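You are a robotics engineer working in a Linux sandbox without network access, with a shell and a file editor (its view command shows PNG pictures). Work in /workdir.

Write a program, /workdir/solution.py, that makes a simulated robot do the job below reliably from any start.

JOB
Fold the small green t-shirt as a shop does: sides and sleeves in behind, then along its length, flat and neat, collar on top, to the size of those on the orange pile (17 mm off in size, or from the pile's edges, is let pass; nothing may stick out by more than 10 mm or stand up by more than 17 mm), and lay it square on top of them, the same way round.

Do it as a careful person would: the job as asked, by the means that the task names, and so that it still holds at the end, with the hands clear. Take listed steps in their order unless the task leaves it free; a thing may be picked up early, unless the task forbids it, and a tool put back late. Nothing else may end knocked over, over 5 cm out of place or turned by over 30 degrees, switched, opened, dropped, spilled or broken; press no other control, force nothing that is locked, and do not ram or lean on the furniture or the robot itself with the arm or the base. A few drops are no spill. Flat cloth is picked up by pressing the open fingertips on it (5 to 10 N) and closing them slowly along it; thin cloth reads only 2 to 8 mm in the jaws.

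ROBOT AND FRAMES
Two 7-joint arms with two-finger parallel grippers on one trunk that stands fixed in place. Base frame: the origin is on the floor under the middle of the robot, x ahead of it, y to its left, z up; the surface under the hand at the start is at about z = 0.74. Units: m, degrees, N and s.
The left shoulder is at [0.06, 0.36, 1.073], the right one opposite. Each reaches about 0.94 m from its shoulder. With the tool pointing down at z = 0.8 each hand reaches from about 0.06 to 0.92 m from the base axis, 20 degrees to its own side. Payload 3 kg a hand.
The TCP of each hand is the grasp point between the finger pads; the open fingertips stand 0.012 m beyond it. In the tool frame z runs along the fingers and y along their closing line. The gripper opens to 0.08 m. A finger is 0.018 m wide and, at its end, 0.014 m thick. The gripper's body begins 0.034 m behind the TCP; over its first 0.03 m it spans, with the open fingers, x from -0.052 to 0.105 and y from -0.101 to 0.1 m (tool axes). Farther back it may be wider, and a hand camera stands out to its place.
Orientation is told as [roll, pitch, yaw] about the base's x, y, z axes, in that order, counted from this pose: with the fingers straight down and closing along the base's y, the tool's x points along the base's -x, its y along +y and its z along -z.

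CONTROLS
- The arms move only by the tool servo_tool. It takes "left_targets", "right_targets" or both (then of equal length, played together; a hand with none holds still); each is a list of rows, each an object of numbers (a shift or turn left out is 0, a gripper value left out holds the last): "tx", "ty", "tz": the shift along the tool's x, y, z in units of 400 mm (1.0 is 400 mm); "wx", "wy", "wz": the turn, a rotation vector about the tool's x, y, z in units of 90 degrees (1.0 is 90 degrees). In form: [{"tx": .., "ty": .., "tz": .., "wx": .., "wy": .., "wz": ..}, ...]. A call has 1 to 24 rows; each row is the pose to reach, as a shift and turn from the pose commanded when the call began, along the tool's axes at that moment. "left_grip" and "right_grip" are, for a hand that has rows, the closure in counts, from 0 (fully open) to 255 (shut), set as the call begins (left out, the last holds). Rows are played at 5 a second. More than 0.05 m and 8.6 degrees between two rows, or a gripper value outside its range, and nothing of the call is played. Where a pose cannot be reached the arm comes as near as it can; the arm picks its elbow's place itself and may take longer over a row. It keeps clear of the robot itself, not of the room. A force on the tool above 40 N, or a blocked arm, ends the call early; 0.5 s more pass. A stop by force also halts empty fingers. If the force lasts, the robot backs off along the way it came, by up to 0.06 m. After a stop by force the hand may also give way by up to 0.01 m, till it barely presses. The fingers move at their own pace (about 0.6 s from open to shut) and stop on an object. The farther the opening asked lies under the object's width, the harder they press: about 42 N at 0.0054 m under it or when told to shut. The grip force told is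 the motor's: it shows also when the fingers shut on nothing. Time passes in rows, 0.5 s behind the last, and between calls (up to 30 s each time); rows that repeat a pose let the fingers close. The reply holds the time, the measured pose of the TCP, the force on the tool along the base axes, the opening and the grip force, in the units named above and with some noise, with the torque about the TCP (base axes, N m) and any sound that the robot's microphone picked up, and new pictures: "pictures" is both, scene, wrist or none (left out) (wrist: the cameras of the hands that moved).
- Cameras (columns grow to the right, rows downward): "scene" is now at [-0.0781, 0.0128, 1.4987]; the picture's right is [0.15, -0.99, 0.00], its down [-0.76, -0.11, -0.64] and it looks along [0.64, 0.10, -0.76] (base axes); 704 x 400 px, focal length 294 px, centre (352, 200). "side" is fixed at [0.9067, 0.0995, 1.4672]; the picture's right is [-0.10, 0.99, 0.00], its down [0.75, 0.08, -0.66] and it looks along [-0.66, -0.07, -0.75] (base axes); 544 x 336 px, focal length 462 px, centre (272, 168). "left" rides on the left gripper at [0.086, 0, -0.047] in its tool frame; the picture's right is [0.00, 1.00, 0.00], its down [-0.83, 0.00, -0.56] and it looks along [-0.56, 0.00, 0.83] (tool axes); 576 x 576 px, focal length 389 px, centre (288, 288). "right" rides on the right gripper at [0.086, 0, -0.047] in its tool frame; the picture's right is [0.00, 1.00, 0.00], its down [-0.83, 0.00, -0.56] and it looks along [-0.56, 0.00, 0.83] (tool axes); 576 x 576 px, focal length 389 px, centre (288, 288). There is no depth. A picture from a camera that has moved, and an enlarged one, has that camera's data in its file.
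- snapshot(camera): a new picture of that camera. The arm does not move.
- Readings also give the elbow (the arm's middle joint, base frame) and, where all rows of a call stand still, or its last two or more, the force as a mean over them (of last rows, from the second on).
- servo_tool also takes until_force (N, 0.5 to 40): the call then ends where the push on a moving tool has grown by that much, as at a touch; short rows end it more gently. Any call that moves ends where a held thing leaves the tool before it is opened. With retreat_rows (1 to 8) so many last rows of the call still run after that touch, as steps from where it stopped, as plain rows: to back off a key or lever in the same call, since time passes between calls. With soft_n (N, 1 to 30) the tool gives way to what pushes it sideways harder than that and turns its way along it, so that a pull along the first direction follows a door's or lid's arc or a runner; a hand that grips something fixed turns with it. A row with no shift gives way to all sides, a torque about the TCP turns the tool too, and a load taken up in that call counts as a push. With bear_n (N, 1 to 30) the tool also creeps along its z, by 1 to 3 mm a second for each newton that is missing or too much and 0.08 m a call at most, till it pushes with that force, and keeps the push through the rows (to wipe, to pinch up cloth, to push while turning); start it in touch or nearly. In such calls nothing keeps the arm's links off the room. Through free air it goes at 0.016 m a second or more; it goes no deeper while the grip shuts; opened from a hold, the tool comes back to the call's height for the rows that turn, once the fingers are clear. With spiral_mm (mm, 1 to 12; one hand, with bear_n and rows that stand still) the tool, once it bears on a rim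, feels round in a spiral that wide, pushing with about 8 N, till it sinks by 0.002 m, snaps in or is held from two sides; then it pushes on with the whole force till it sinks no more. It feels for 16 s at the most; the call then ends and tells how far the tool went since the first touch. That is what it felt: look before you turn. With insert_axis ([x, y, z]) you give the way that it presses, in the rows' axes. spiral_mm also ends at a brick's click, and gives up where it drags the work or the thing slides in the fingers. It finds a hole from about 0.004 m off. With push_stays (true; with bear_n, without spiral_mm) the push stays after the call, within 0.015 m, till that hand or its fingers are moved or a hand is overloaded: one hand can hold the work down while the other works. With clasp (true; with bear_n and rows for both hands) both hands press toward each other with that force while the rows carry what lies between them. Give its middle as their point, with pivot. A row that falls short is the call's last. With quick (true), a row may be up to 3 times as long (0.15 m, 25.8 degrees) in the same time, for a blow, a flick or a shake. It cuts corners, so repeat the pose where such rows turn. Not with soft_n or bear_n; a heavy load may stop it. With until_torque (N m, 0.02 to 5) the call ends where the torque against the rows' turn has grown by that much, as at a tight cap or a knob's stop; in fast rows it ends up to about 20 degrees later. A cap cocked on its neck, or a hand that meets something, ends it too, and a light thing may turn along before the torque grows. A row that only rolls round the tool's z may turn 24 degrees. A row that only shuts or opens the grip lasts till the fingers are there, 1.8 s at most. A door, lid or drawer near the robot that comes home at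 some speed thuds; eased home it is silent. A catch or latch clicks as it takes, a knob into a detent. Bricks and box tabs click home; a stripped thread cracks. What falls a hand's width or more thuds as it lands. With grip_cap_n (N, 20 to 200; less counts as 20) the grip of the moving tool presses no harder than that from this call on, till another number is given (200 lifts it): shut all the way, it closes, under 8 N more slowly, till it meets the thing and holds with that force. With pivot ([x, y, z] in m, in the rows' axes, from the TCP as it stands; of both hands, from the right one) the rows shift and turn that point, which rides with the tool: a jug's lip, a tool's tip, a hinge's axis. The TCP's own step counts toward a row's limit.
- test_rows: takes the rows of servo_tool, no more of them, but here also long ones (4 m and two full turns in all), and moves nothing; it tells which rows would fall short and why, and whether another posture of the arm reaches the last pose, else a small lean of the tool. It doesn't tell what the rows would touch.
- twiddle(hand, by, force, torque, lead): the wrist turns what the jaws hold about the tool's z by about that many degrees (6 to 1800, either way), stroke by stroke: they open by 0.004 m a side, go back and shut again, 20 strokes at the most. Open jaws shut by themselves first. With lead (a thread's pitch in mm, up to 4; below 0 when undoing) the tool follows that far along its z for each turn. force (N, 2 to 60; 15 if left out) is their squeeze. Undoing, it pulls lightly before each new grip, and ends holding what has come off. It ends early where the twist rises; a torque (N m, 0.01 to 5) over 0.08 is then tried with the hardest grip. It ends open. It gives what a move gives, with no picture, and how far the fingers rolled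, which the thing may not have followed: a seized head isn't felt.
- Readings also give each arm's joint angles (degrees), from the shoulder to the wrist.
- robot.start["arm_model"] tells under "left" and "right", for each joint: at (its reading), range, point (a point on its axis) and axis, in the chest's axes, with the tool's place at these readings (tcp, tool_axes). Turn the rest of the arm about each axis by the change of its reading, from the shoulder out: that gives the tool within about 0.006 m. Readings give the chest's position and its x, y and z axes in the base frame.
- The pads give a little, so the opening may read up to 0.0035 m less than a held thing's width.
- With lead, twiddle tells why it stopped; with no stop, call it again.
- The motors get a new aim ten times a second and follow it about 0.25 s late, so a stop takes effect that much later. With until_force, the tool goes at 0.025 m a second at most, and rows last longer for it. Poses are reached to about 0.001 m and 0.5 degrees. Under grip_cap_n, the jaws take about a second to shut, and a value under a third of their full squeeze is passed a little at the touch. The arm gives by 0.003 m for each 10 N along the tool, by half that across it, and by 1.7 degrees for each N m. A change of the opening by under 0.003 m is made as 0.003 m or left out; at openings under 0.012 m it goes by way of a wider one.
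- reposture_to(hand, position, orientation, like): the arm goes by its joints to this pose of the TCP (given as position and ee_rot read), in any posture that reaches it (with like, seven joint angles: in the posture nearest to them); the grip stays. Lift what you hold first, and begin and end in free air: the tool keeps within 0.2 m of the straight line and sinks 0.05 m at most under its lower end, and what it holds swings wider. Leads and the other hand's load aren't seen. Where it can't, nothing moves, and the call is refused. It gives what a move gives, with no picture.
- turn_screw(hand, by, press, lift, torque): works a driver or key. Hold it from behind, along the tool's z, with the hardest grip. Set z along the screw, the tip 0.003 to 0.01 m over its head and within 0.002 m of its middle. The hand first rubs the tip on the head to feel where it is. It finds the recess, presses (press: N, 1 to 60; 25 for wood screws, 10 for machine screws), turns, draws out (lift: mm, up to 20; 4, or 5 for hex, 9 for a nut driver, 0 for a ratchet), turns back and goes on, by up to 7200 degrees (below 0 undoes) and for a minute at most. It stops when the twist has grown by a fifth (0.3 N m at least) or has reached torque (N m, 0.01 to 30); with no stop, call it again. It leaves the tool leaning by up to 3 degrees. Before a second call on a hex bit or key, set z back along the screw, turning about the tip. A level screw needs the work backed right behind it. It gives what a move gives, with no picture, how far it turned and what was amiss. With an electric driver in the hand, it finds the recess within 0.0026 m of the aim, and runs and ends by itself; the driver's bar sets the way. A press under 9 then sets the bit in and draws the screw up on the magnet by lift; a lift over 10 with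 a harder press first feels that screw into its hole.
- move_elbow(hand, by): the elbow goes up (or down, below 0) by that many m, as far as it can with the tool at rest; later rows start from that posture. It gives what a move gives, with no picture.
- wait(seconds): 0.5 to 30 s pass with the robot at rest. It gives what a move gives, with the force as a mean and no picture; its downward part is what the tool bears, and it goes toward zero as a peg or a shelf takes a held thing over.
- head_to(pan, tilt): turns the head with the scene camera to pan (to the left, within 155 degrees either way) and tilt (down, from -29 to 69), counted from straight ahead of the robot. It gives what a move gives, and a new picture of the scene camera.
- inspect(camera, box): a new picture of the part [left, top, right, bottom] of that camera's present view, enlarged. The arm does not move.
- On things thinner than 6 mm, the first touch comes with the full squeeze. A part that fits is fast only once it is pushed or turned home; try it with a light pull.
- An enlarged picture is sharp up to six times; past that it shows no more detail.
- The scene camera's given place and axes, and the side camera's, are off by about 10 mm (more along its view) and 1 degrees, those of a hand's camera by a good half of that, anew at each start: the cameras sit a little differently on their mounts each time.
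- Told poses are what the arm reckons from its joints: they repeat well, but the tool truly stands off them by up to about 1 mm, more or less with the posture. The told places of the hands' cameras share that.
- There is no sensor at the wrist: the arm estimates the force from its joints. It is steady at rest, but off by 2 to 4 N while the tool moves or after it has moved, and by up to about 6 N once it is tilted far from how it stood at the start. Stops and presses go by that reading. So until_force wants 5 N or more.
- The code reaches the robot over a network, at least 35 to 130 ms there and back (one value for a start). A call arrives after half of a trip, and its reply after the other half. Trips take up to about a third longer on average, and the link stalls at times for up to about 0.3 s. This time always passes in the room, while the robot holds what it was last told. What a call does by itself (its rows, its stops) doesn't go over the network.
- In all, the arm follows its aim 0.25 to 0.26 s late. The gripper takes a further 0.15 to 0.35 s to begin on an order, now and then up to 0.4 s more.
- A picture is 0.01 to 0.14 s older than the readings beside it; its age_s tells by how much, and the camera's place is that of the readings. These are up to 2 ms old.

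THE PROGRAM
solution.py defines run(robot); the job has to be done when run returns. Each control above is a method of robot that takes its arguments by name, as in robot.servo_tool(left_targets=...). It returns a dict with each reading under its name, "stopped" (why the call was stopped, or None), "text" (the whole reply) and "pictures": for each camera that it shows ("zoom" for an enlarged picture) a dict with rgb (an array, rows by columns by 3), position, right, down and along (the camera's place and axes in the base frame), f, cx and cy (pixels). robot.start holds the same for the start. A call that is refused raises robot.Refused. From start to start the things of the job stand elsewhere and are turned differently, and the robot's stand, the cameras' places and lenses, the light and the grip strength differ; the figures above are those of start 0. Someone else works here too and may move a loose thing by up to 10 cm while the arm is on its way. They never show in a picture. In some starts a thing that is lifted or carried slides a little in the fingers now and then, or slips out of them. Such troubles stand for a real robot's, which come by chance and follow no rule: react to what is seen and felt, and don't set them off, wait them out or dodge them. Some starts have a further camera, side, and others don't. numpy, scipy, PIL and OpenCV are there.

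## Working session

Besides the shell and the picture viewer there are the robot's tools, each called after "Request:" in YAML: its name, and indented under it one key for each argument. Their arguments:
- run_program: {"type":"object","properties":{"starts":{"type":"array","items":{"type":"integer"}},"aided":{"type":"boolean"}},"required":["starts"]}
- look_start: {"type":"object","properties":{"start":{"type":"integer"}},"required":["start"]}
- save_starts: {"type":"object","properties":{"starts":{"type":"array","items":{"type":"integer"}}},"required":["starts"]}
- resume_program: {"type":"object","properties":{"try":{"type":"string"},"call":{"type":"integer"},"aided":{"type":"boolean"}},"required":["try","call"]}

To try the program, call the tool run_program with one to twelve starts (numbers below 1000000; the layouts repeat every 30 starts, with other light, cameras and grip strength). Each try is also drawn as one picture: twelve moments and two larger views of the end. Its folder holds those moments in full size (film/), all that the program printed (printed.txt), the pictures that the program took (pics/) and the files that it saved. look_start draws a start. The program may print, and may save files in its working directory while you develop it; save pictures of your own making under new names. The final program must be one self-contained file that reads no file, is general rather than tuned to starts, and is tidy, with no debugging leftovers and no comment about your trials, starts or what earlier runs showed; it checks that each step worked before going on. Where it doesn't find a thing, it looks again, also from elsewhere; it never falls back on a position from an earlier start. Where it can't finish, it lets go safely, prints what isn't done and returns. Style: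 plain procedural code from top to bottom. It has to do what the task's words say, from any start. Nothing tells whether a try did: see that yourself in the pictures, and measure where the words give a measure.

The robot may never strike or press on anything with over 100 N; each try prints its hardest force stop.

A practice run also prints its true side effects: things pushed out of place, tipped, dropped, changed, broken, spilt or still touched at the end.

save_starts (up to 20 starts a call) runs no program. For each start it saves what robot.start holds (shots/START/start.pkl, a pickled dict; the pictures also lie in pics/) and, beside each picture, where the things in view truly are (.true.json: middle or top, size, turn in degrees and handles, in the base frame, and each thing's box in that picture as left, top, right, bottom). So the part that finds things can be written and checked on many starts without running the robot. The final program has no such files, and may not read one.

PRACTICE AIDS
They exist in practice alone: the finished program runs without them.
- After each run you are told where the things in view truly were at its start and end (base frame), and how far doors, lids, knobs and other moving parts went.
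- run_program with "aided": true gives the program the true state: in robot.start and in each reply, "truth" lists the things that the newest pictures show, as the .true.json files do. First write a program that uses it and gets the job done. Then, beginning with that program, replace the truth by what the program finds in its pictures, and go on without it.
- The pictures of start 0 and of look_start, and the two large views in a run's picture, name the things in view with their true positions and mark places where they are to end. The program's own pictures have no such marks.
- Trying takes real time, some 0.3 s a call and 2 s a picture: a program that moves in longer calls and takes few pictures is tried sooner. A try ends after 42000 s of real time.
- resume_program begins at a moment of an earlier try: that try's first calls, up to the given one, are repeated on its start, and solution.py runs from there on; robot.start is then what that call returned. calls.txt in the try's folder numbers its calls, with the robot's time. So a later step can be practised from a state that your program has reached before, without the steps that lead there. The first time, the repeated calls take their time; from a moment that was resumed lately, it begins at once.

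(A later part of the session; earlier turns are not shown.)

Request:
run_program:
  starts: [194,206,188,203,193,197,202,204,205,207,208,209]
  aided: true

```text
start 194: the program ran to its end; ended at 644 s after 317 calls; force stops 0; side effects: none; picture: runs/026_start194/film.png
truly, at the start (base frame, m): small green t-shirt middle [0.703, 0.077, 0.766], its own corners (two of the hem, then the upper outer ends) [[0.717, 0.064, 0.741], [0.709, 0.13, 0.741], [0.703, 0.172, 0.745], [0.734, -0.016, 0.741]], the middle of its top edge [0.749, 0.183, 0.741], 24% lying open; folded orange t-shirt middle [0.8, -0.365, 0.771], turned -104.0 degrees; folded orange t-shirt middle [0.81, -0.365, 0.75], turned -107.0 degrees
truly, at the end (base frame, m): small green t-shirt middle [0.743, 0.082, 0.744], its own corners (two of the hem, then the upper outer ends) [[0.548, -0.116, 0.747], [0.532, 0.187, 0.755], [0.785, 0.248, 0.741], [0.895, -0.129, 0.755]], the middle of its top edge [0.929, 0.127, 0.742], 93% lying open; folded orange t-shirt middle [0.81, -0.365, 0.75], turned -107.0 degrees; folded orange t-shirt middle [0.8, -0.365, 0.771], turned -104.0 degrees

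start 206: the program ran to its end; ended at 667 s after 321 calls; force stops 0; side effects: none; picture: runs/026_start206/film.png
truly, at the start (base frame, m): small green t-shirt middle [0.702, -0.003, 0.766], its own corners (two of the hem, then the upper outer ends) [[0.721, -0.007, 0.741], [0.679, 0.046, 0.741], [0.653, 0.078, 0.745], [0.778, -0.066, 0.741]], the middle of its top edge [0.686, 0.111, 0.741], 24% lying open; folded orange t-shirt middle [0.713, -0.23, 0.771], turned -110.0 degrees; folded orange t-shirt middle [0.723, -0.227, 0.75], turned -113.0 degrees
truly, at the end (base frame, m): small green t-shirt middle [0.517, 0.18, 0.749], its own corners (two of the hem, then the upper outer ends) [[0.675, 0.005, 0.751], [0.729, 0.317, 0.743], [0.438, 0.411, 0.757], [0.482, 0.024, 0.762]], the middle of its top edge [0.511, 0.171, 0.749], 64% lying open; folded orange t-shirt middle [0.713, -0.23, 0.771], turned -110.0 degrees; folded orange t-shirt middle [0.723, -0.227, 0.75], turned -113.0 degrees

start 188: the program ran to its end; ended at 658 s after 319 calls; force stops 0; side effects: none; picture: runs/026_start188/film.png
truly, at the start (base frame, m): small green t-shirt middle [0.706, -0.066, 0.766], its own corners (two of the hem, then the upper outer ends) [[0.724, -0.072, 0.741], [0.687, -0.016, 0.741], [0.664, 0.019, 0.745], [0.776, -0.137, 0.741]], the middle of its top edge [0.7, 0.048, 0.741], 24% lying open; folded orange t-shirt middle [0.707, -0.413, 0.771], turned -107.0 degrees; folded orange t-shirt middle [0.717, -0.411, 0.75], turned -109.0 degrees
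truly, at the end (base frame, m): small green t-shirt middle [0.688, 0.05, 0.745], its own corners (two of the hem, then the upper outer ends) [[0.466, -0.09, 0.742], [0.462, 0.2, 0.749], [0.819, 0.177, 0.752], [0.773, -0.128, 0.741]], the middle of its top edge [0.88, 0.049, 0.742], 89% lying open; folded orange t-shirt middle [0.72, -0.422, 0.771], turned -109.0 degrees; folded orange t-shirt middle [0.731, -0.421, 0.75], turned -111.0 degrees

start 203: the program ran to its end; ended at 349 s after 181 calls; force stops 0; side effects: none; picture: runs/026_start203/film.png
truly, at the start (base frame, m): small green t-shirt middle [0.585, 0.116, 0.766], its own corners (two of the hem, then the upper outer ends) [[0.6, 0.103, 0.741], [0.587, 0.169, 0.741], [0.579, 0.21, 0.745], [0.623, 0.024, 0.741]], the middle of its top edge [0.624, 0.224, 0.741], 24% lying open; folded orange t-shirt middle [0.521, -0.227, 0.771], turned -68.0 degrees; folded orange t-shirt middle [0.529, -0.219, 0.75], turned -71.0 degrees
truly, at the end (base frame, m): small green t-shirt middle [0.514, -0.234, 0.794], its own corners (two of the hem, then the upper outer ends) [[0.558, -0.173, 0.788], [0.6, -0.239, 0.783], [0.541, -0.177, 0.799], [0.561, -0.249, 0.797]], the middle of its top edge [0.637, -0.213, 0.783], 28% lying open; folded orange t-shirt middle [0.521, -0.227, 0.771], turned -68.0 degrees; folded orange t-shirt middle [0.529, -0.219, 0.75], turned -71.0 degrees

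start 193: the program ran to its end; ended at 296 s after 166 calls; force stops 0; side effects: none; picture: runs/026_start193/film.png
truly, at the start (base frame, m): small green t-shirt middle [0.626, -0.091, 0.766], its own corners (two of the hem, then the upper outer ends) [[0.64, -0.104, 0.741], [0.631, -0.038, 0.741], [0.625, 0.004, 0.745], [0.658, -0.185, 0.741]], the middle of its top edge [0.671, 0.015, 0.741], 24% lying open; folded orange t-shirt middle [0.614, -0.349, 0.771], turned -71.0 degrees; folded orange t-shirt middle [0.622, -0.339, 0.75], turned -73.0 degrees
truly, at the end (base frame, m): small green t-shirt middle [0.601, -0.352, 0.795], its own corners (two of the hem, then the upper outer ends) [[0.668, -0.32, 0.792], [0.682, -0.349, 0.788], [0.628, -0.299, 0.799], [0.645, -0.385, 0.797]], the middle of its top edge [0.713, -0.319, 0.783], 28% lying open; folded orange t-shirt middle [0.611, -0.35, 0.771], turned -71.0 degrees; folded orange t-shirt middle [0.622, -0.34, 0.75], turned -73.0 degrees

start 197: the program ran to its end; ended at 666 s after 337 calls; force stops 0; side effects: none; picture: runs/026_start197/film.png
truly, at the start (base frame, m): small green t-shirt middle [0.608, 0.034, 0.766], its own corners (two of the hem, then the upper outer ends) [[0.627, 0.034, 0.741], [0.574, 0.075, 0.741], [0.54, 0.1, 0.745], [0.697, -0.009, 0.741]], the middle of its top edge [0.564, 0.14, 0.741], 24% lying open; folded orange t-shirt middle [0.614, -0.424, 0.771], turned -69.0 degrees; folded orange t-shirt middle [0.622, -0.415, 0.75], turned -71.0 degrees
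truly, at the end (base frame, m): small green t-shirt middle [0.529, 0.038, 0.746], its own corners (two of the hem, then the upper outer ends) [[0.732, -0.099, 0.742], [0.728, 0.21, 0.748], [0.456, 0.263, 0.746], [0.43, -0.143, 0.765]], the middle of its top edge [0.514, 0.02, 0.746], 70% lying open; folded orange t-shirt middle [0.621, -0.413, 0.75], turned -71.0 degrees; folded orange t-shirt middle [0.613, -0.421, 0.771], turned -69.0 degrees

start 202: the program ran to its end; ended at 402 s after 211 calls; force stops 0; side effects: none; picture: runs/026_start202/film.png
truly, at the start (base frame, m): small green t-shirt middle [0.581, -0.039, 0.766], its own corners (two of the hem, then the upper outer ends) [[0.6, -0.043, 0.741], [0.559, 0.01, 0.741], [0.533, 0.043, 0.745], [0.656, -0.104, 0.741]], the middle of its top edge [0.567, 0.075, 0.741], 24% lying open; folded orange t-shirt middle [0.513, -0.409, 0.771], turned -114.0 degrees; folded orange t-shirt middle [0.522, -0.404, 0.75], turned -117.0 degrees
truly, at the end (base frame, m): small green t-shirt middle [0.496, -0.409, 0.794], its own corners (two of the hem, then the upper outer ends) [[0.569, -0.426, 0.787], [0.559, -0.487, 0.795], [0.538, -0.378, 0.798], [0.505, -0.47, 0.796]], the middle of its top edge [0.589, -0.479, 0.784], 27% lying open; folded orange t-shirt middle [0.512, -0.412, 0.771], turned -115.0 degrees; folded orange t-shirt middle [0.521, -0.407, 0.75], turned -117.0 degrees

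start 204: the program ran to its end; ended at 349 s after 180 calls; force stops 0; side effects: none; picture: runs/026_start204/film.png
truly, at the start (base frame, m): small green t-shirt middle [0.69, -0.08, 0.766], its own corners (two of the hem, then the upper outer ends) [[0.708, -0.085, 0.741], [0.668, -0.031, 0.741], [0.643, 0.002, 0.745], [0.763, -0.146, 0.741]], the middle of its top edge [0.677, 0.034, 0.741], 24% lying open; folded orange t-shirt middle [0.662, -0.304, 0.771], turned -100.0 degrees; folded orange t-shirt middle [0.672, -0.307, 0.75], turned -103.0 degrees
truly, at the end (base frame, m): small green t-shirt middle [0.655, -0.307, 0.794], its own corners (two of the hem, then the upper outer ends) [[0.744, -0.317, 0.785], [0.707, -0.359, 0.798], [0.704, -0.269, 0.801], [0.671, -0.364, 0.792]], the middle of its top edge [0.77, -0.324, 0.783], 27% lying open; folded orange t-shirt middle [0.66, -0.308, 0.771], turned -104.0 degrees

start 205: the program ran to its end; ended at 646 s after 329 calls; force stops 1, the hardest at 43 N; side effects: tee pile was pushed out of place; picture: runs/026_start205/film.png
truly, at the start (base frame, m): small green t-shirt middle [0.711, -0.141, 0.766], its own corners (two of the hem, then the upper outer ends) [[0.728, -0.147, 0.741], [0.693, -0.09, 0.741], [0.671, -0.054, 0.745], [0.778, -0.213, 0.741]], the middle of its top edge [0.708, -0.026, 0.741], 24% lying open; folded orange t-shirt middle [0.704, -0.413, 0.771], turned -86.0 degrees; folded orange t-shirt middle [0.717, -0.406, 0.75], turned -88.0 degrees
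truly, at the end (base frame, m): small green t-shirt middle [0.655, -0.262, 0.794], its own corners (two of the hem, then the upper outer ends) [[0.71, -0.221, 0.79], [0.728, -0.278, 0.79], [0.716, -0.259, 0.787], [0.692, -0.251, 0.787]], the middle of its top edge [0.771, -0.212, 0.783], 30% lying open

start 207: the program ran to its end; ended at 378 s after 204 calls; force stops 0; side effects: none; picture: runs/026_start207/film.png
truly, at the start (base frame, m): small green t-shirt middle [0.579, 0.03, 0.766], its own corners (two of the hem, then the upper outer ends) [[0.595, 0.018, 0.741], [0.578, 0.083, 0.741], [0.567, 0.124, 0.745], [0.622, -0.059, 0.741]], the middle of its top edge [0.611, 0.14, 0.741], 24% lying open; folded orange t-shirt middle [0.591, -0.334, 0.771], turned -63.0 degrees; folded orange t-shirt middle [0.598, -0.329, 0.75], turned -66.0 degrees
truly, at the end (base frame, m): small green t-shirt middle [0.576, -0.33, 0.795], its own corners (two of the hem, then the upper outer ends) [[0.641, -0.294, 0.79], [0.65, -0.349, 0.796], [0.584, -0.265, 0.799], [0.635, -0.342, 0.796]], the middle of its top edge [0.68, -0.264, 0.783], 28% lying open; folded orange t-shirt middle [0.591, -0.334, 0.771], turned -63.0 degrees; folded orange t-shirt middle [0.598, -0.329, 0.75], turned -66.0 degrees

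start 208: the program ran to its end; ended at 379 s after 193 calls; force stops 0; side effects: none; picture: runs/026_start208/film.png
truly, at the start (base frame, m): small green t-shirt middle [0.655, 0.026, 0.766], its own corners (two of the hem, then the upper outer ends) [[0.672, 0.017, 0.741], [0.648, 0.079, 0.741], [0.632, 0.118, 0.745], [0.708, -0.057, 0.741]], the middle of its top edge [0.674, 0.14, 0.741], 24% lying open; folded orange t-shirt middle [0.644, -0.365, 0.771], turned -90.0 degrees; folded orange t-shirt middle [0.654, -0.362, 0.75], turned -93.0 degrees
truly, at the end (base frame, m): small green t-shirt middle [0.63, -0.369, 0.794], its own corners (two of the hem, then the upper outer ends) [[0.721, -0.354, 0.785], [0.708, -0.417, 0.785], [0.673, -0.326, 0.796], [0.658, -0.418, 0.797]], the middle of its top edge [0.748, -0.382, 0.783], 28% lying open; folded orange t-shirt middle [0.64, -0.372, 0.771], turned -93.0 degrees; folded orange t-shirt middle [0.651, -0.371, 0.75], turned -95.0 degrees

start 209: the program ran to its end; ended at 652 s after 315 calls; force stops 0; side effects: none; picture: runs/026_start209/film.png
truly, at the start (base frame, m): small green t-shirt middle [0.679, 0.049, 0.766], its own corners (two of the hem, then the upper outer ends) [[0.693, 0.036, 0.741], [0.682, 0.102, 0.741], [0.675, 0.144, 0.745], [0.713, -0.044, 0.741]], the middle of its top edge [0.721, 0.156, 0.741], 24% lying open; folded orange t-shirt middle [0.671, -0.29, 0.771], turned -100.0 degrees; folded orange t-shirt middle [0.681, -0.292, 0.75], turned -103.0 degrees
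truly, at the end (base frame, m): small green t-shirt middle [0.673, 0.157, 0.748], its own corners (two of the hem, then the upper outer ends) [[0.475, 0.005, 0.742], [0.46, 0.31, 0.75], [0.71, 0.221, 0.773], [0.75, 0.065, 0.741]], the middle of its top edge [0.828, 0.127, 0.743], 73% lying open
```

```bash
cd /workdir && ls && wc -l src/*.py && python tools/att.py '026_*'
```

```text
build.sh
dev
pics
runs
shots
solution.py
src
src_020
src_024
src_025
src_026
start0
tools
view
  101 src/p1_head.py
  190 src/p2_move.py
  186 src/p3_see.py
   66 src/p4_fit.py
  129 src/p5_grip.py
  219 src/p6_spread.py
  121 src/p7_fold.py
  230 src/p8_pile.py
   75 src/p9_main.py
 1317 total
188:
   A1@34 -eshbb strip[175,174,171,161,144] p[218,177] p[219,178] > p[219,178] p[238,194] p[240,195] ends[[0,16],[10,-1]] LAID@196[16,1,7] z31 <196 GIVEUP is off the pile's size or edges by 16 mm.> >
   A2@227 -FeFsFhFt EXC
193:
   A1@32 -eh strip[176,174,169,164,141] p[214,178] p[213,181] p[214,181] p[227,184] p[231,185] ends[[2,6],[0,-2]] LAID@157[8,0,6] z31 p[231,185]
194:
   A1@34 -eshbh <115 S: a hand would strike the table or the pile.>b <131 GIVEUP a hand would strike the table or the pile.>
   A2@140 -eeeFsFhF <228 S: a move was stopped: stopped in row 12 (left hand): the arm was blocked (arm near the other arm); the commanded pose is now the measured one.>tF <238 S: a move was stopped: stopped in row 12 (left hand): the arm was blocked (arm near the other arm); the commanded pose is now the measured one.>tFeeh <293 S: the cloth lies out of reach.>sh EXC
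197:
   A1@32 -esFh strip[178,177,169,161,141] <114 GIVEUP a move was stopped: stopped in row 10 (left hand): the arm was blocked (arm near the other arm); the commanded pose is now the measured one.>
   A2@123 -eshb strip[174,174,172,168,154] p[214,178] > p[215,178] p[235,193] p[238,194] ends[[11,8],[5,2]] LAID@263[19,5,6] z33 <263 GIVEUP is off the pile's size or edges by 19 mm.> >
   A3@291 -Fe EXC
202:
   A1@34 -esFhb strip[172,170,165,160,147] p[220,172] p[218,173] > p[218,172] p[222,181] p[231,180] ends[[3,2],[9,-4]] LAID@190[9,0,5] z29 > p[231,180]
203:
   A1@34 -esFh strip[181,178,170,164,148] p[211,184] p[212,185] p[212,185] p[228,189] p[230,187] ends[[-3,13],[12,-2]] LAID@172[13,0,8] z33 p[230,188]
204:
   A1@32 -eh strip[175,172,166,155,145] p[212,176] p[210,177] > p[211,178] p[222,190] p[229,186] ends[[-7,10],[-2,-1]] LAID@163[10,0,6] z32 > p[229,186]
205:
   A1@34 -eshhbb strip[168,163,163,162,152] <147 GIVEUP a move was stopped: stopped in row 1 (left hand): the force on the tool passed its limit at 43 N (the readings are from after the stop); the commanded pose is now the measured one.>
   A2@156 -eshhbb strip[177,177,177,170,154] p[221,187] p[223,189] > p[223,188] p[242,198] p[247,199] ends[[11,14],[1,10]] LAID@324[25,2,6] z32 <324 GIVEUP is off the pile's size or edges by 25 mm.> EXC
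206:
   A1@34 - <46 S: still hangs in a bundle.>ees <104 S: a hand fell short of its place.>hees <180 S: a hand fell short of its place.>hesF <230 S: a hand fell short of its place.>hesF <282 S: a hand fell short of its place.>he EXC
207:
   A1@32 -esFhhbb strip[178,176,169,163,146] p[215,178] p[215,179] p[216,180] p[226,185] p[231,189] ends[[0,9],[-5,12]] LAID@195[12,1,4] z30 p[231,189]
208:
   A1@32 -eshb strip[179,177,172,159,144] p[213,183] p[211,183] > p[212,183] p[224,187] p[228,185] ends[[-4,7],[0,1]] LAID@176[7,1,6] z30 > p[228,186]
209:
   A1@32 -eshb strip[174,174,171,162,149] p[215,179] p[218,180] > p[218,181] p[221,217] p[226,218] ends[[2,-1],[16,14]] LAID@177[30,15,8] z34 <177 GIVEUP is off the pile's size or edges by 30 mm.> >
   A2@205 -F <217 S: still hangs in a bundle.>eeeFsFhF EXC
```

```bash
cd /workdir && cat src/p1_head.py src/p2*.py src/p3*.py
```

```text
"""Fold the green t-shirt as a shop does and lay it on the orange pile.

The shirt is spread out face down, its sides and sleeves are folded in and its hem is folded up.
Both hands then take the packet by its fold and lay it, front up, on the pile. A pile that the left
hand cannot reach is slid nearer for that and slid back afterwards.

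A pose is [x, y, z, yaw, lean x, lean y]; the lean tells where the fingers point, in degrees from
straight down. Places on the shirt are (u, v): u across it, v from the collar towards the hem.
"""
import cv2
import numpy as np
from scipy.ndimage import gaussian_filter1d, grey_closing, map_coordinates, median_filter
from scipy.optimize import least_squares
from scipy.spatial import cKDTree
from scipy.spatial.transform import Rotation

HANDS = ("left", "right")
SIDE = {"left": 1, "right": -1}
OTHER = {"left": "right", "right": "left"}
SHOULDER = {hand: np.array([0.06, 0.36 * SIDE[hand], 1.073]) for hand in HANDS}
PARK = {hand: np.array([0.40, 0.52 * SIDE[hand], 1.05, -60 * SIDE[hand], 0, 0]) for hand in HANDS}
PARK_JOINTS = [-25, -29, 0, 151, 0, 58, -85]
FINGERS_DOWN = np.diag([-1.0, 1.0, -1.0])
WRIST_NEAR, WRIST_FAR = 0.275, 0.685        # how far from its shoulder a wrist can be
CAMERA = np.array([0.086, 0.0, -0.047])     # a hand camera's place in the tool frame
CAMERA_LEAN = 34.0
BODY_CORNERS = np.array([[x, s * y, -0.034] for s in (1, -1)
                         for x, y in ((-0.052, 0.02), (-0.032, 0.1), (0.032, 0.1), (0.105, 0.02))])
HAND_BALLS = np.array([[0, y, -0.066, 0.035] for y in (-0.07, -0.035, 0, 0.035, 0.07)]
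                      + [[0.086, 0, -0.05, 0.025], [-0.035, 0, -0.05, 0.02],
                         [0, 0, -0.13, 0.048], [0, 0, -0.2, 0.05], [0, 0, -0.27, 0.05]])

TABLE = 0.74
TOUCH = TABLE + 0.012                       # the TCP's height with the fingertips on the table
PILE_HEIGHT = 0.042
PILE_RIM = 0.0045                           # the pile's rounded rim, which does not show from above
MAP_ORIGIN, MAP_SHAPE, CELL = np.array([0.1, -0.75]), (1100, 1500), 0.001

# One half of the flat shirt's outline, from the middle of the collar to the middle of the hem.
HALF_OUTLINE = np.array([[0, 0.013], [0.027, 0.009], [0.049, 0], [0.060, 0.012], [0.132, 0.043],
                         [0.245, 0.106], [0.196, 0.189], [0.158, 0.179], [0.153, 0.427], [0, 0.427]])
HALF_WIDTH, LENGTH = HALF_OUTLINE[-2]

WIDTH_GAIN = 0.017                          # the packet grows this much wider when it is turned over
LENGTH_GAIN = 0.012                         # and this much longer
TAPER = 0.034                               # the hem end is folded this much narrower, to hide it under the front
SLEEVE_ALLOWANCE = (0.037, 0.051)           # cloth taken up by a fold and its pinch: at the first and second sleeve,
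HEM_ALLOWANCE = 0.042                       # at a corner of the hem
LENGTH_ALLOWANCE = 0.018                    # and in the fold across the length
RELEASE_INSET = 0.037                       # how far inside the laid shirt's fold the fingers open

FAULTS = ("is off the pile's size or edges", "sticks out", "stands up")
LIMITS = np.array([0.017, 0.010, 0.017])    # what the job lets pass
AIMS = np.array([0.014, 0.008, 0.015])      # what the first attempt is held to
ATTEMPTS = 5

world = {}


class Setback(Exception):
    """A step did not work; the hands let go and the job is taken up from what is seen."""


class FellShort(Setback):
    """A hand did not get to where it was sent."""


class Missed(Setback):
    """A pinch caught too little, and the cloth still lies as it did."""


# ---------------------------------------------------------------- plane geometry

def unit(vector):
    return np.asarray(vector, float) / max(np.linalg.norm(vector), 1e-9)


def heading(vector):
    return np.degrees(np.arctan2(vector[1], vector[0]))


def toward(degrees):
    return np.array([np.cos(np.radians(degrees)), np.sin(np.radians(degrees))])


def left_of(vector):
    return np.array([-vector[1], vector[0]])


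def wrap(degrees, middle=0.0):
    return (degrees - middle + 180) % 360 - 180 + middle


def as_complex(points):
    return points[..., 0] + 1j * points[..., 1]


def as_points(numbers):
    return np.stack([np.real(numbers), np.imag(numbers)], axis=-1)


# ---------------------------------------------------------------- moving the hands

def make_pose(place, z, yaw, lean=(0, 0)):
    return np.array([place[0], place[1], z, yaw, lean[0], lean[1]], float)


def lean_rotation(lean):
    return Rotation.from_rotvec([lean[1], -lean[0], 0], degrees=True).as_matrix()


def tool_axes(pose):
    cos, sin = toward(pose[3])
    return lean_rotation(pose[4:]) @ np.array([[cos, -sin, 0], [sin, cos, 0], [0, 0, 1]]) @ FINGERS_DOWN


def pose_of(hand):
    reading = world["reading"]
    turn = Rotation.from_euler("xyz", reading[hand + "_ee_rot"], degrees=True).as_matrix()
    fingers = -turn[:, 2]
    lean = unit(fingers[:2]) * np.degrees(np.arccos(np.clip(-fingers[2], -1, 1)))
    yaw = heading((lean_rotation(lean).T @ turn)[:, 0])
    return np.array([*reading[hand + "_position"], wrap(yaw, world["yaw"][hand]), *lean])


def shifted(pose, shift=(0, 0), up=0.0):
    return pose + [shift[0], shift[1], up, 0, 0, 0]


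def wrist_of(hand, pose):
    fingers = tool_axes(pose)[:, 2]
    flange = pose[:3] - 0.207 * fingers
    home = SHOULDER[hand] - flange
    return flange + 0.088 * unit(home - (home @ fingers) * fingers)


def reaches(hand, pose, farthest=WRIST_FAR):
    return WRIST_NEAR < np.linalg.norm(wrist_of(hand, pose) - SHOULDER[hand]) < farthest


def leaned(hand, pose):
    """The pose with the least added lean that brings it into reach."""
    outward = pose[:2] - SHOULDER[hand][:2]
    way = unit(outward) if np.linalg.norm(outward) > 0.5 else np.array([-1.0, 0.0])
    for degrees in range(0, 76, 2):
        tried = pose + [0, 0, 0, 0, *(way * degrees)]
        if reaches(hand, tried):
            break
    return tried


def headroom(pose):
    """How far the gripper's body and camera stay above the table and the pile."""
    corners = pose[:3] + BODY_CORNERS @ tool_axes(pose).T
    floor = TABLE
    if world["pile"]:
        floor = floor + PILE_HEIGHT * (outside_pile(corners[:, :2]) < 0)
    return (corners[:, 2] - floor).min()


def arm_balls(hand, pose):
    """Balls (x, y, z, radius) that stand for the hand and the forearm."""
    wrist = wrist_of(hand, pose)
    line = wrist - SHOULDER[hand]
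    span = np.linalg.norm(line)
    along = (0.327 ** 2 - 0.393 ** 2 + span ** 2) / (2 * span)
    upward = unit([0, 0, 1] - line * line[2] / span ** 2)
    elbow = SHOULDER[hand] + line * along / span + upward * np.sqrt(max(0.327 ** 2 - along ** 2, 0))
    forearm = np.c_[np.linspace(wrist, elbow, 6), np.full(6, 0.05)]
    return np.vstack([np.c_[pose[:3] + HAND_BALLS[:, :3] @ tool_axes(pose).T, HAND_BALLS[:, 3]], forearm])


def gap_between(poses, balls=None):
    left, right = (arm_balls(hand, poses[hand] if hand in poses else pose_of(hand))[:balls] for hand in HANDS)
    apart = np.linalg.norm(left[:, None, :3] - right[None, :, :3], axis=2)
    return (apart - left[:, None, 3] - right[None, :, 3]).min()


def steps_along(paths, step, turn):
    """Cuts the hands' paths into steps that are played together."""
    paths = {hand: np.vstack([pose_of(hand), path]) for hand, path in paths.items()}
    steps = []
    for leg in range(len(next(iter(paths.values()))) - 1):
        changes = [path[leg + 1] - path[leg] for path in paths.values()]
        count = int(max(max(np.linalg.norm(c[:3]) / step, np.linalg.norm(c[3:]) / turn) for c in changes)) + 1
        for part in np.arange(1, count + 1) / count:
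            steps.append({hand: path[leg] + part * (path[leg + 1] - path[leg]) for hand, path in paths.items()})
    return steps


def rows_for(start, poses):
    axes = tool_axes(start)
    return [dict(zip(("tx", "ty", "tz", "wx", "wy", "wz"), np.r_[
        axes.T @ (pose[:3] - start[:3]) / 0.4, Rotation.from_matrix(axes.T @ tool_axes(pose)).as_rotvec(degrees=True) / 90].tolist()))
        for pose in poses]


def move(paths, step=0.04, turn=8.0, hold=0, opening=None, **options):
    """Plays a pose or a list of poses for each hand named, and checks that the hands got there."""
    steps = steps_along(paths, step, turn)
    steps += steps[-1:] * hold
    feeling = "until_force" in options or "bear_n" in options
    least_gap = min(0.0, gap_between({}, len(HAND_BALLS)) - 0.005)
    least_room = min(0.002, *(headroom(pose_of(hand)) - 0.002 for hand in paths))
    for poses in steps:
        if gap_between(poses, len(HAND_BALLS)) < least_gap:
            raise Setback("the hands would meet")
        if not feeling and min(headroom(pose) for pose in poses.values()) < least_room:
            raise Setback("a hand would strike the table or the pile")
    if opening is not None:
        options.update({hand + "_grip": int(round(255 * (1 - opening / 0.08))) for hand in paths})
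    start = {hand: pose_of(hand) for hand in paths}
    for first in range(0, len(steps), 24):
        batch = steps[first:first + 24]
        for hand in paths:
            options[hand + "_targets"] = rows_for(start[hand], [poses[hand] for poses in batch])
        try:
            reply = world["reading"] = world["robot"].servo_tool(**options)
        except world["robot"].Refused as refusal:
            raise Setback(f"a move was refused: {refusal}")
        for hand in paths:
            world["yaw"][hand] = min(batch, key=lambda poses: np.linalg.norm(
                np.r_[poses[hand][:3] - pose_of(hand)[:3], 0.1 * (tool_axes(poses[hand]) - tool_axes(pose_of(hand))).ravel()]))[hand][3]
        if reply["stopped"] and "until_force" in options:
            break
        if reply["stopped"]:
            raise Setback(f"a move was stopped: {reply['stopped']}")
        start = batch[-1]
        if not feeling and any(np.linalg.norm(pose_of(h)[:3] - start[h][:3]) > 0.02 for h in paths):
            raise FellShort("a hand fell short of its place")
    return reply


def stay(hands, **options):
    return move({hand: pose_of(hand) for hand in hands}, **options)


def free_paths(goals):
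    """Paths through free air that keep the arms apart."""
    least_gap = min(0.03, gap_between({}) - 0.005, gap_between(goals) - 0.005)
    for spread in (0.0, 0.08, 0.16, 0.24):
        paths = {}
        for hand, goal in goals.items():
            ends = [shifted(pose, (0, spread * SIDE[hand]), max(0.0, 0.88 - pose[2])) for pose in (pose_of(hand), goal)]
            paths[hand] = [leaned(hand, pose) for pose in np.linspace(*ends, 3)] + [goal]
        if all(gap_between(poses) > least_gap for poses in steps_along(paths, 0.05, 10)):
            break
    return paths


def travel(goals, opening=0.08):
    """Takes empty hands to their goals, if need be by way of their parking places; a hand with no goal is parked."""
    if max(elbow_swing(hand) for hand in goals) > 45:
        park()
    goals = {hand: goals.get(hand, PARK[hand]) for hand in HANDS}
    try:
        move(free_paths(goals), step=0.08, turn=18, opening=opening, quick=True)
    except FellShort:
        park()
        move(free_paths(goals), opening=opening)


def park(hands=HANDS):
    """Parks the hands, nearer one first, and sets the elbows upright."""
    for hand in sorted(hands, key=lambda hand: pose_of(hand)[0]):
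        try:
            move({hand: free_paths({hand: PARK[hand]})[hand]}, step=0.08, turn=18, opening=0.08, quick=True)
        except FellShort:
            pass
        try:
            world["reading"] = world["robot"].reposture_to(
                hand=hand, position=PARK[hand][:3].tolist(), orientation=[0, 0, PARK[hand][3]], like=PARK_JOINTS)
            world["yaw"][hand] = PARK[hand][3]
        except world["robot"].Refused as refusal:
            print(f"The {hand} elbow stays as it is: {refusal}")


def elbow_swing(hand):
    first, _, third = world["reading"][hand + "_joint angles"][:3]
    return max(abs(third), abs(first - third) / 2)


def all_in_reach(paths):
    rows = {}
    for hand, path in paths.items():
        here = pose_of(hand)
        half_turned = make_pose(here, here[2], (here[3] + path[0][3]) / 2, here[4:])
        rows[hand + "_targets"] = rows_for(here, [half_turned] + path)
    return "every row is in reach" in world["robot"].test_rows(**rows)["text"]


# ---------------------------------------------------------------- seeing

def camera_frame(picture, mount):
    """The camera's place and axes, corrected for how it sits on its mount."""
    axes = np.array([picture["right"], picture["down"], picture["along"]]).T
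    return picture["position"] + axes @ mount[:3], axes @ Rotation.from_rotvec(mount[3:]).as_matrix()


def to_pixels(picture, places, z):
    origin, axes = camera_frame(picture, picture["mount"])
    seen = (places - origin[:2]) @ axes[:2] + (z - origin[2]) * axes[2]
    return seen[..., :2] / np.maximum(seen[..., 2:], 1e-3) * picture["f"] + [picture["cx"] - 0.5, picture["cy"] - 0.5]


def to_places(picture, pixels, z, mount):
    origin, axes = camera_frame(picture, mount)
    rays = np.c_[(pixels - [picture["cx"] - 0.5, picture["cy"] - 0.5]) / picture["f"], np.ones(len(pixels))] @ axes.T
    return origin[:2] + rays[:, :2] * (z - origin[2]) / rays[:, 2:]


def in_clear_view(pixels):
    """Which pixels lie in a hand camera's picture and not behind its open fingers."""
    across, down = np.abs(pixels[..., 0] - 288), pixels[..., 1]
    return (across < 284) & (down > 3) & (down < 572) & ((down < 375) | (across < 135))


def photograph(hand):
    return dict(world["robot"].snapshot(camera=hand)["pictures"][hand], mount=world["mount"][hand])


def viewpoint(hand, place, height):
    """The pose that holds a hand's camera over a place, looking straight down."""
    pose = make_pose(place, TABLE + height, -180 * SIDE[hand], (CAMERA_LEAN, 0))
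    pose[:3] -= tool_axes(pose) @ CAMERA + [0.07 * height, 0, 0]
    while not reaches(hand, pose) and np.linalg.norm(pose[:2] - SHOULDER[hand][:2]) > 0.5:
        pose[:2] -= 0.01 * unit(pose[:2] - SHOULDER[hand][:2])
    return leaned(hand, pose)


def look_down(hand, place, height=0.52):
    travel({hand: viewpoint(hand, place, height)})
    if elbow_swing(OTHER[hand]) > 20:
        park([OTHER[hand]])
    return photograph(hand)


def blur(image, width):
    return cv2.GaussianBlur(image, (0, 0), width)


def colour_map(picture, z):
    """Masks of the table as seen from above, for things at height z: seen, green, yellow and orange."""
    places = MAP_ORIGIN + np.moveaxis(np.indices(MAP_SHAPE), 0, -1) * CELL
    pixels = to_pixels(picture, places, z).astype(np.float32)
    image = cv2.remap(blur(picture["rgb"], 0.7), pixels, None, cv2.INTER_LINEAR).astype(np.float32)
    depth = places[..., 0] - table_edge(places[..., 1])
    seen = in_clear_view(pixels) & (depth > -0.03) & (depth < 0.68)
    table = image[seen & (depth > 0.02) & (np.abs(places[..., 1]) < 0.5)][::17]
    brightness = table.min(axis=1)
    white = np.median(table[brightness >= np.percentile(brightness, 70)], axis=0)
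    red, green, blue = np.moveaxis(image / white + 0.03, -1, 0)
    return {"seen": seen,
            "green": seen & (green > 1.07 * red) & (green > 1.2 * blue),
            "yellow": seen & (green > 2.0 * blue) & (green > 0.74 * red) & (red > 0.93 * green) & (red > 0.45),
            "orange": seen & (red > 1.35 * green) & (red > 2.0 * blue) & (red > 0.55) & (depth > 0.01) & (places[..., 1] < 0.3)}


def even_points(outline, spacing=0.003):
    """A closed outline as evenly spaced points that run anticlockwise, with their outward normals."""
    if cv2.contourArea(outline.astype(np.float32), oriented=True) < 0:
        outline = outline[::-1]
    ring = as_complex(np.vstack([outline, outline[:1]]))
    run = np.r_[0, np.cumsum(np.abs(np.diff(ring)))]
    points = np.interp(np.arange(0, run[-1], spacing), run, ring)
    chords = np.roll(points, -2) - np.roll(points, 2)
    return as_points(points), as_points(-1j * chords / np.maximum(np.abs(chords), 1e-9))


def biggest_patch(mask, seen):
    """The outline, area and middle of a mask's biggest patch, or None."""
    mask = cv2.morphologyEx(mask.astype(np.uint8), cv2.MORPH_OPEN, np.ones((3, 3), np.uint8))
    mask = cv2.morphologyEx(mask, cv2.MORPH_CLOSE, np.ones((5, 5), np.uint8))
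    contour = max(cv2.findContours(mask, cv2.RETR_EXTERNAL, cv2.CHAIN_APPROX_NONE)[0], key=cv2.contourArea, default=None)
    if contour is None or cv2.contourArea(contour) * CELL ** 2 < 0.004:
        return None
    filled = cv2.drawContours(np.zeros_like(mask), [contour], 0, 1, -1)
    outline = MAP_ORIGIN + gaussian_filter1d(contour[:, 0, ::-1].astype(float), 2, axis=0, mode="wrap") * CELL
    points, normals = even_points(outline)
    return {"points": points, "normals": normals, "mask": filled > 0, "area": filled.sum() * CELL ** 2,
            "middle": MAP_ORIGIN + np.argwhere(filled).mean(axis=0) * CELL,
            "whole": not (cv2.dilate(filled, np.ones((7, 7), np.uint8)) > seen).any()}


def shirt_in(picture, z):
    colours = colour_map(picture, z)
    shirt = biggest_patch(colours["green"] | colours["yellow"], colours["seen"])
    if shirt:
        shirt["picture"], shirt["z"] = picture, z
        around = cv2.dilate(shirt["mask"].astype(np.uint8), np.ones((81, 81), np.uint8)) > 0
        shirt["orange_beside"] = (colours["orange"] & around).sum() * CELL ** 2
        shirt["front_up"] = (colours["yellow"] & shirt["mask"]).sum() * CELL ** 2 > 0.0002
    return shirt


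def table_edge(y):
    return world["edge"][0] + world["edge"][1] * y


def edge_profiles(picture, offsets):
    """The steepness of the brightness on lines across the table's near edge, and the pixels on those lines."""
    ys = np.arange(-0.42, 0.42, 0.01)[:, None]
    pixels = to_pixels(picture, np.stack(np.broadcast_arrays(table_edge(ys) + offsets, ys), axis=-1), TABLE)
    grey = map_coordinates(picture["rgb"].min(axis=2).astype(float), [pixels[..., 1], pixels[..., 0]], order=1, mode="nearest")
    return gaussian_filter1d(grey, 4, axis=1, order=1) * in_clear_view(pixels), pixels


def edge_ends(picture):
    """Two pixels far apart on the table's near edge, or None if it does not show well."""
    steepness, pixels = edge_profiles(picture, np.arange(-0.04, 0.04, 0.0005))
    clear = steepness.max(axis=1) > max(1.5, 0.45 * steepness.max())
    found = pixels[np.arange(len(pixels)), steepness.argmax(axis=1)][clear]
    if len(found) < 12:
        return None
    line = cv2.fitLine(found.astype(np.float32), cv2.DIST_L1, 0, 0.01, 0.01).ravel()
    found = found[np.abs((found - line[2:]) @ left_of(line[:2])) < 1.2]
    if len(found) < 12:
        return None
    line = cv2.fitLine(found.astype(np.float32), cv2.DIST_L2, 0, 0.01, 0.01).ravel()
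    return line[2:] + np.outer((found[[0, -1]] - line[2:]) @ line[:2], line[:2])


def view_edge(hand, x, z, yaw, lean):
    y = 0.36 - np.sqrt(max(0.46 ** 2 - (x - 0.06) ** 2, 0.15 ** 2))
    yaw *= SIDE[hand]
    travel({hand: leaned(hand, make_pose((x, y * SIDE[hand]), z, yaw, -lean * toward(yaw)))})
    return photograph(hand)


def find_table_edge():
    offsets = np.arange(0.17, 0.7, 0.001)
    for hand, x in ((hand, x) for hand in HANDS for x in (0.55, 0.45, 0.65)):
        world["edge"] = (0.0, 0.0)
        picture = view_edge(hand, x, 1.15, 0, 30)
        world["edge"] = (offsets[np.clip(edge_profiles(picture, offsets)[0], -4, 4).sum(axis=0).argmax()], 0.0)
        if edge_ends(picture) is not None:
            return
    raise Setback("the table's edge is not to be seen")


def calibrate(hand):
    """Works out from several views of the table's near edge where that runs and how a hand's camera sits on its mount."""
    pictures = [view_edge(hand, world["edge"][0] + ahead, z, yaw, lean) for ahead, z, yaw, lean in (
        (0.2, 1.15, 0, 30), (0.08, 0.95, 0, 34), (0.10, 1.1, -50, 20), (0.22, 1.1, -90, 20), (0.05, 1.1, -130, 20),
        (0.08, 0.93, -180, 10), (0.28, 1.1, -180, 15))]
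    views = [(picture, ends) for picture in pictures if (ends := edge_ends(picture)) is not None]
    if not views:
        raise Setback("the table's edge is not to be seen")

    def misfits(guess):
        places = np.vstack([to_places(picture, ends, TABLE, guess[:6]) for picture, ends in views])
        return np.r_[(places[:, 0] - guess[6] - guess[7] * places[:, 1]) / 0.0006, guess[:3] / 0.006, guess[3:6] / 0.012]

    best = least_squares(misfits, np.r_[np.zeros(6), world["edge"]], loss="soft_l1", f_scale=2.0, x_scale=0.01).x
    world["mount"][hand], world["edge"] = best[:6], best[6:]
    trace("survey", hand, len(views), best, np.abs(misfits(best)[:-6]).max())


def search(what, recognise, guess, height):
    """Looks for a thing from above, where it is expected and then elsewhere, until it is seen whole and from close to plumb."""
    for place in [guess] + [(x, y) for x in (0.55, 0.8) for y in (-0.3, 0.3)]:
        for _ in range(3):
            found = recognise(look_down("left" if place[1] > 0 else "right", place, height))
            if not found:
                break
            if found["whole"] and np.linalg.norm(found["middle"] - place) < 0.1:
                return found
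            place = found["middle"]
        if found:
            return found
    raise Setback(f"the {what} is not to be seen")


def find_shirt(guess, z=TABLE + 0.005, height=0.52):
    return search("green shirt", lambda picture: shirt_in(picture, z), guess, height)
```

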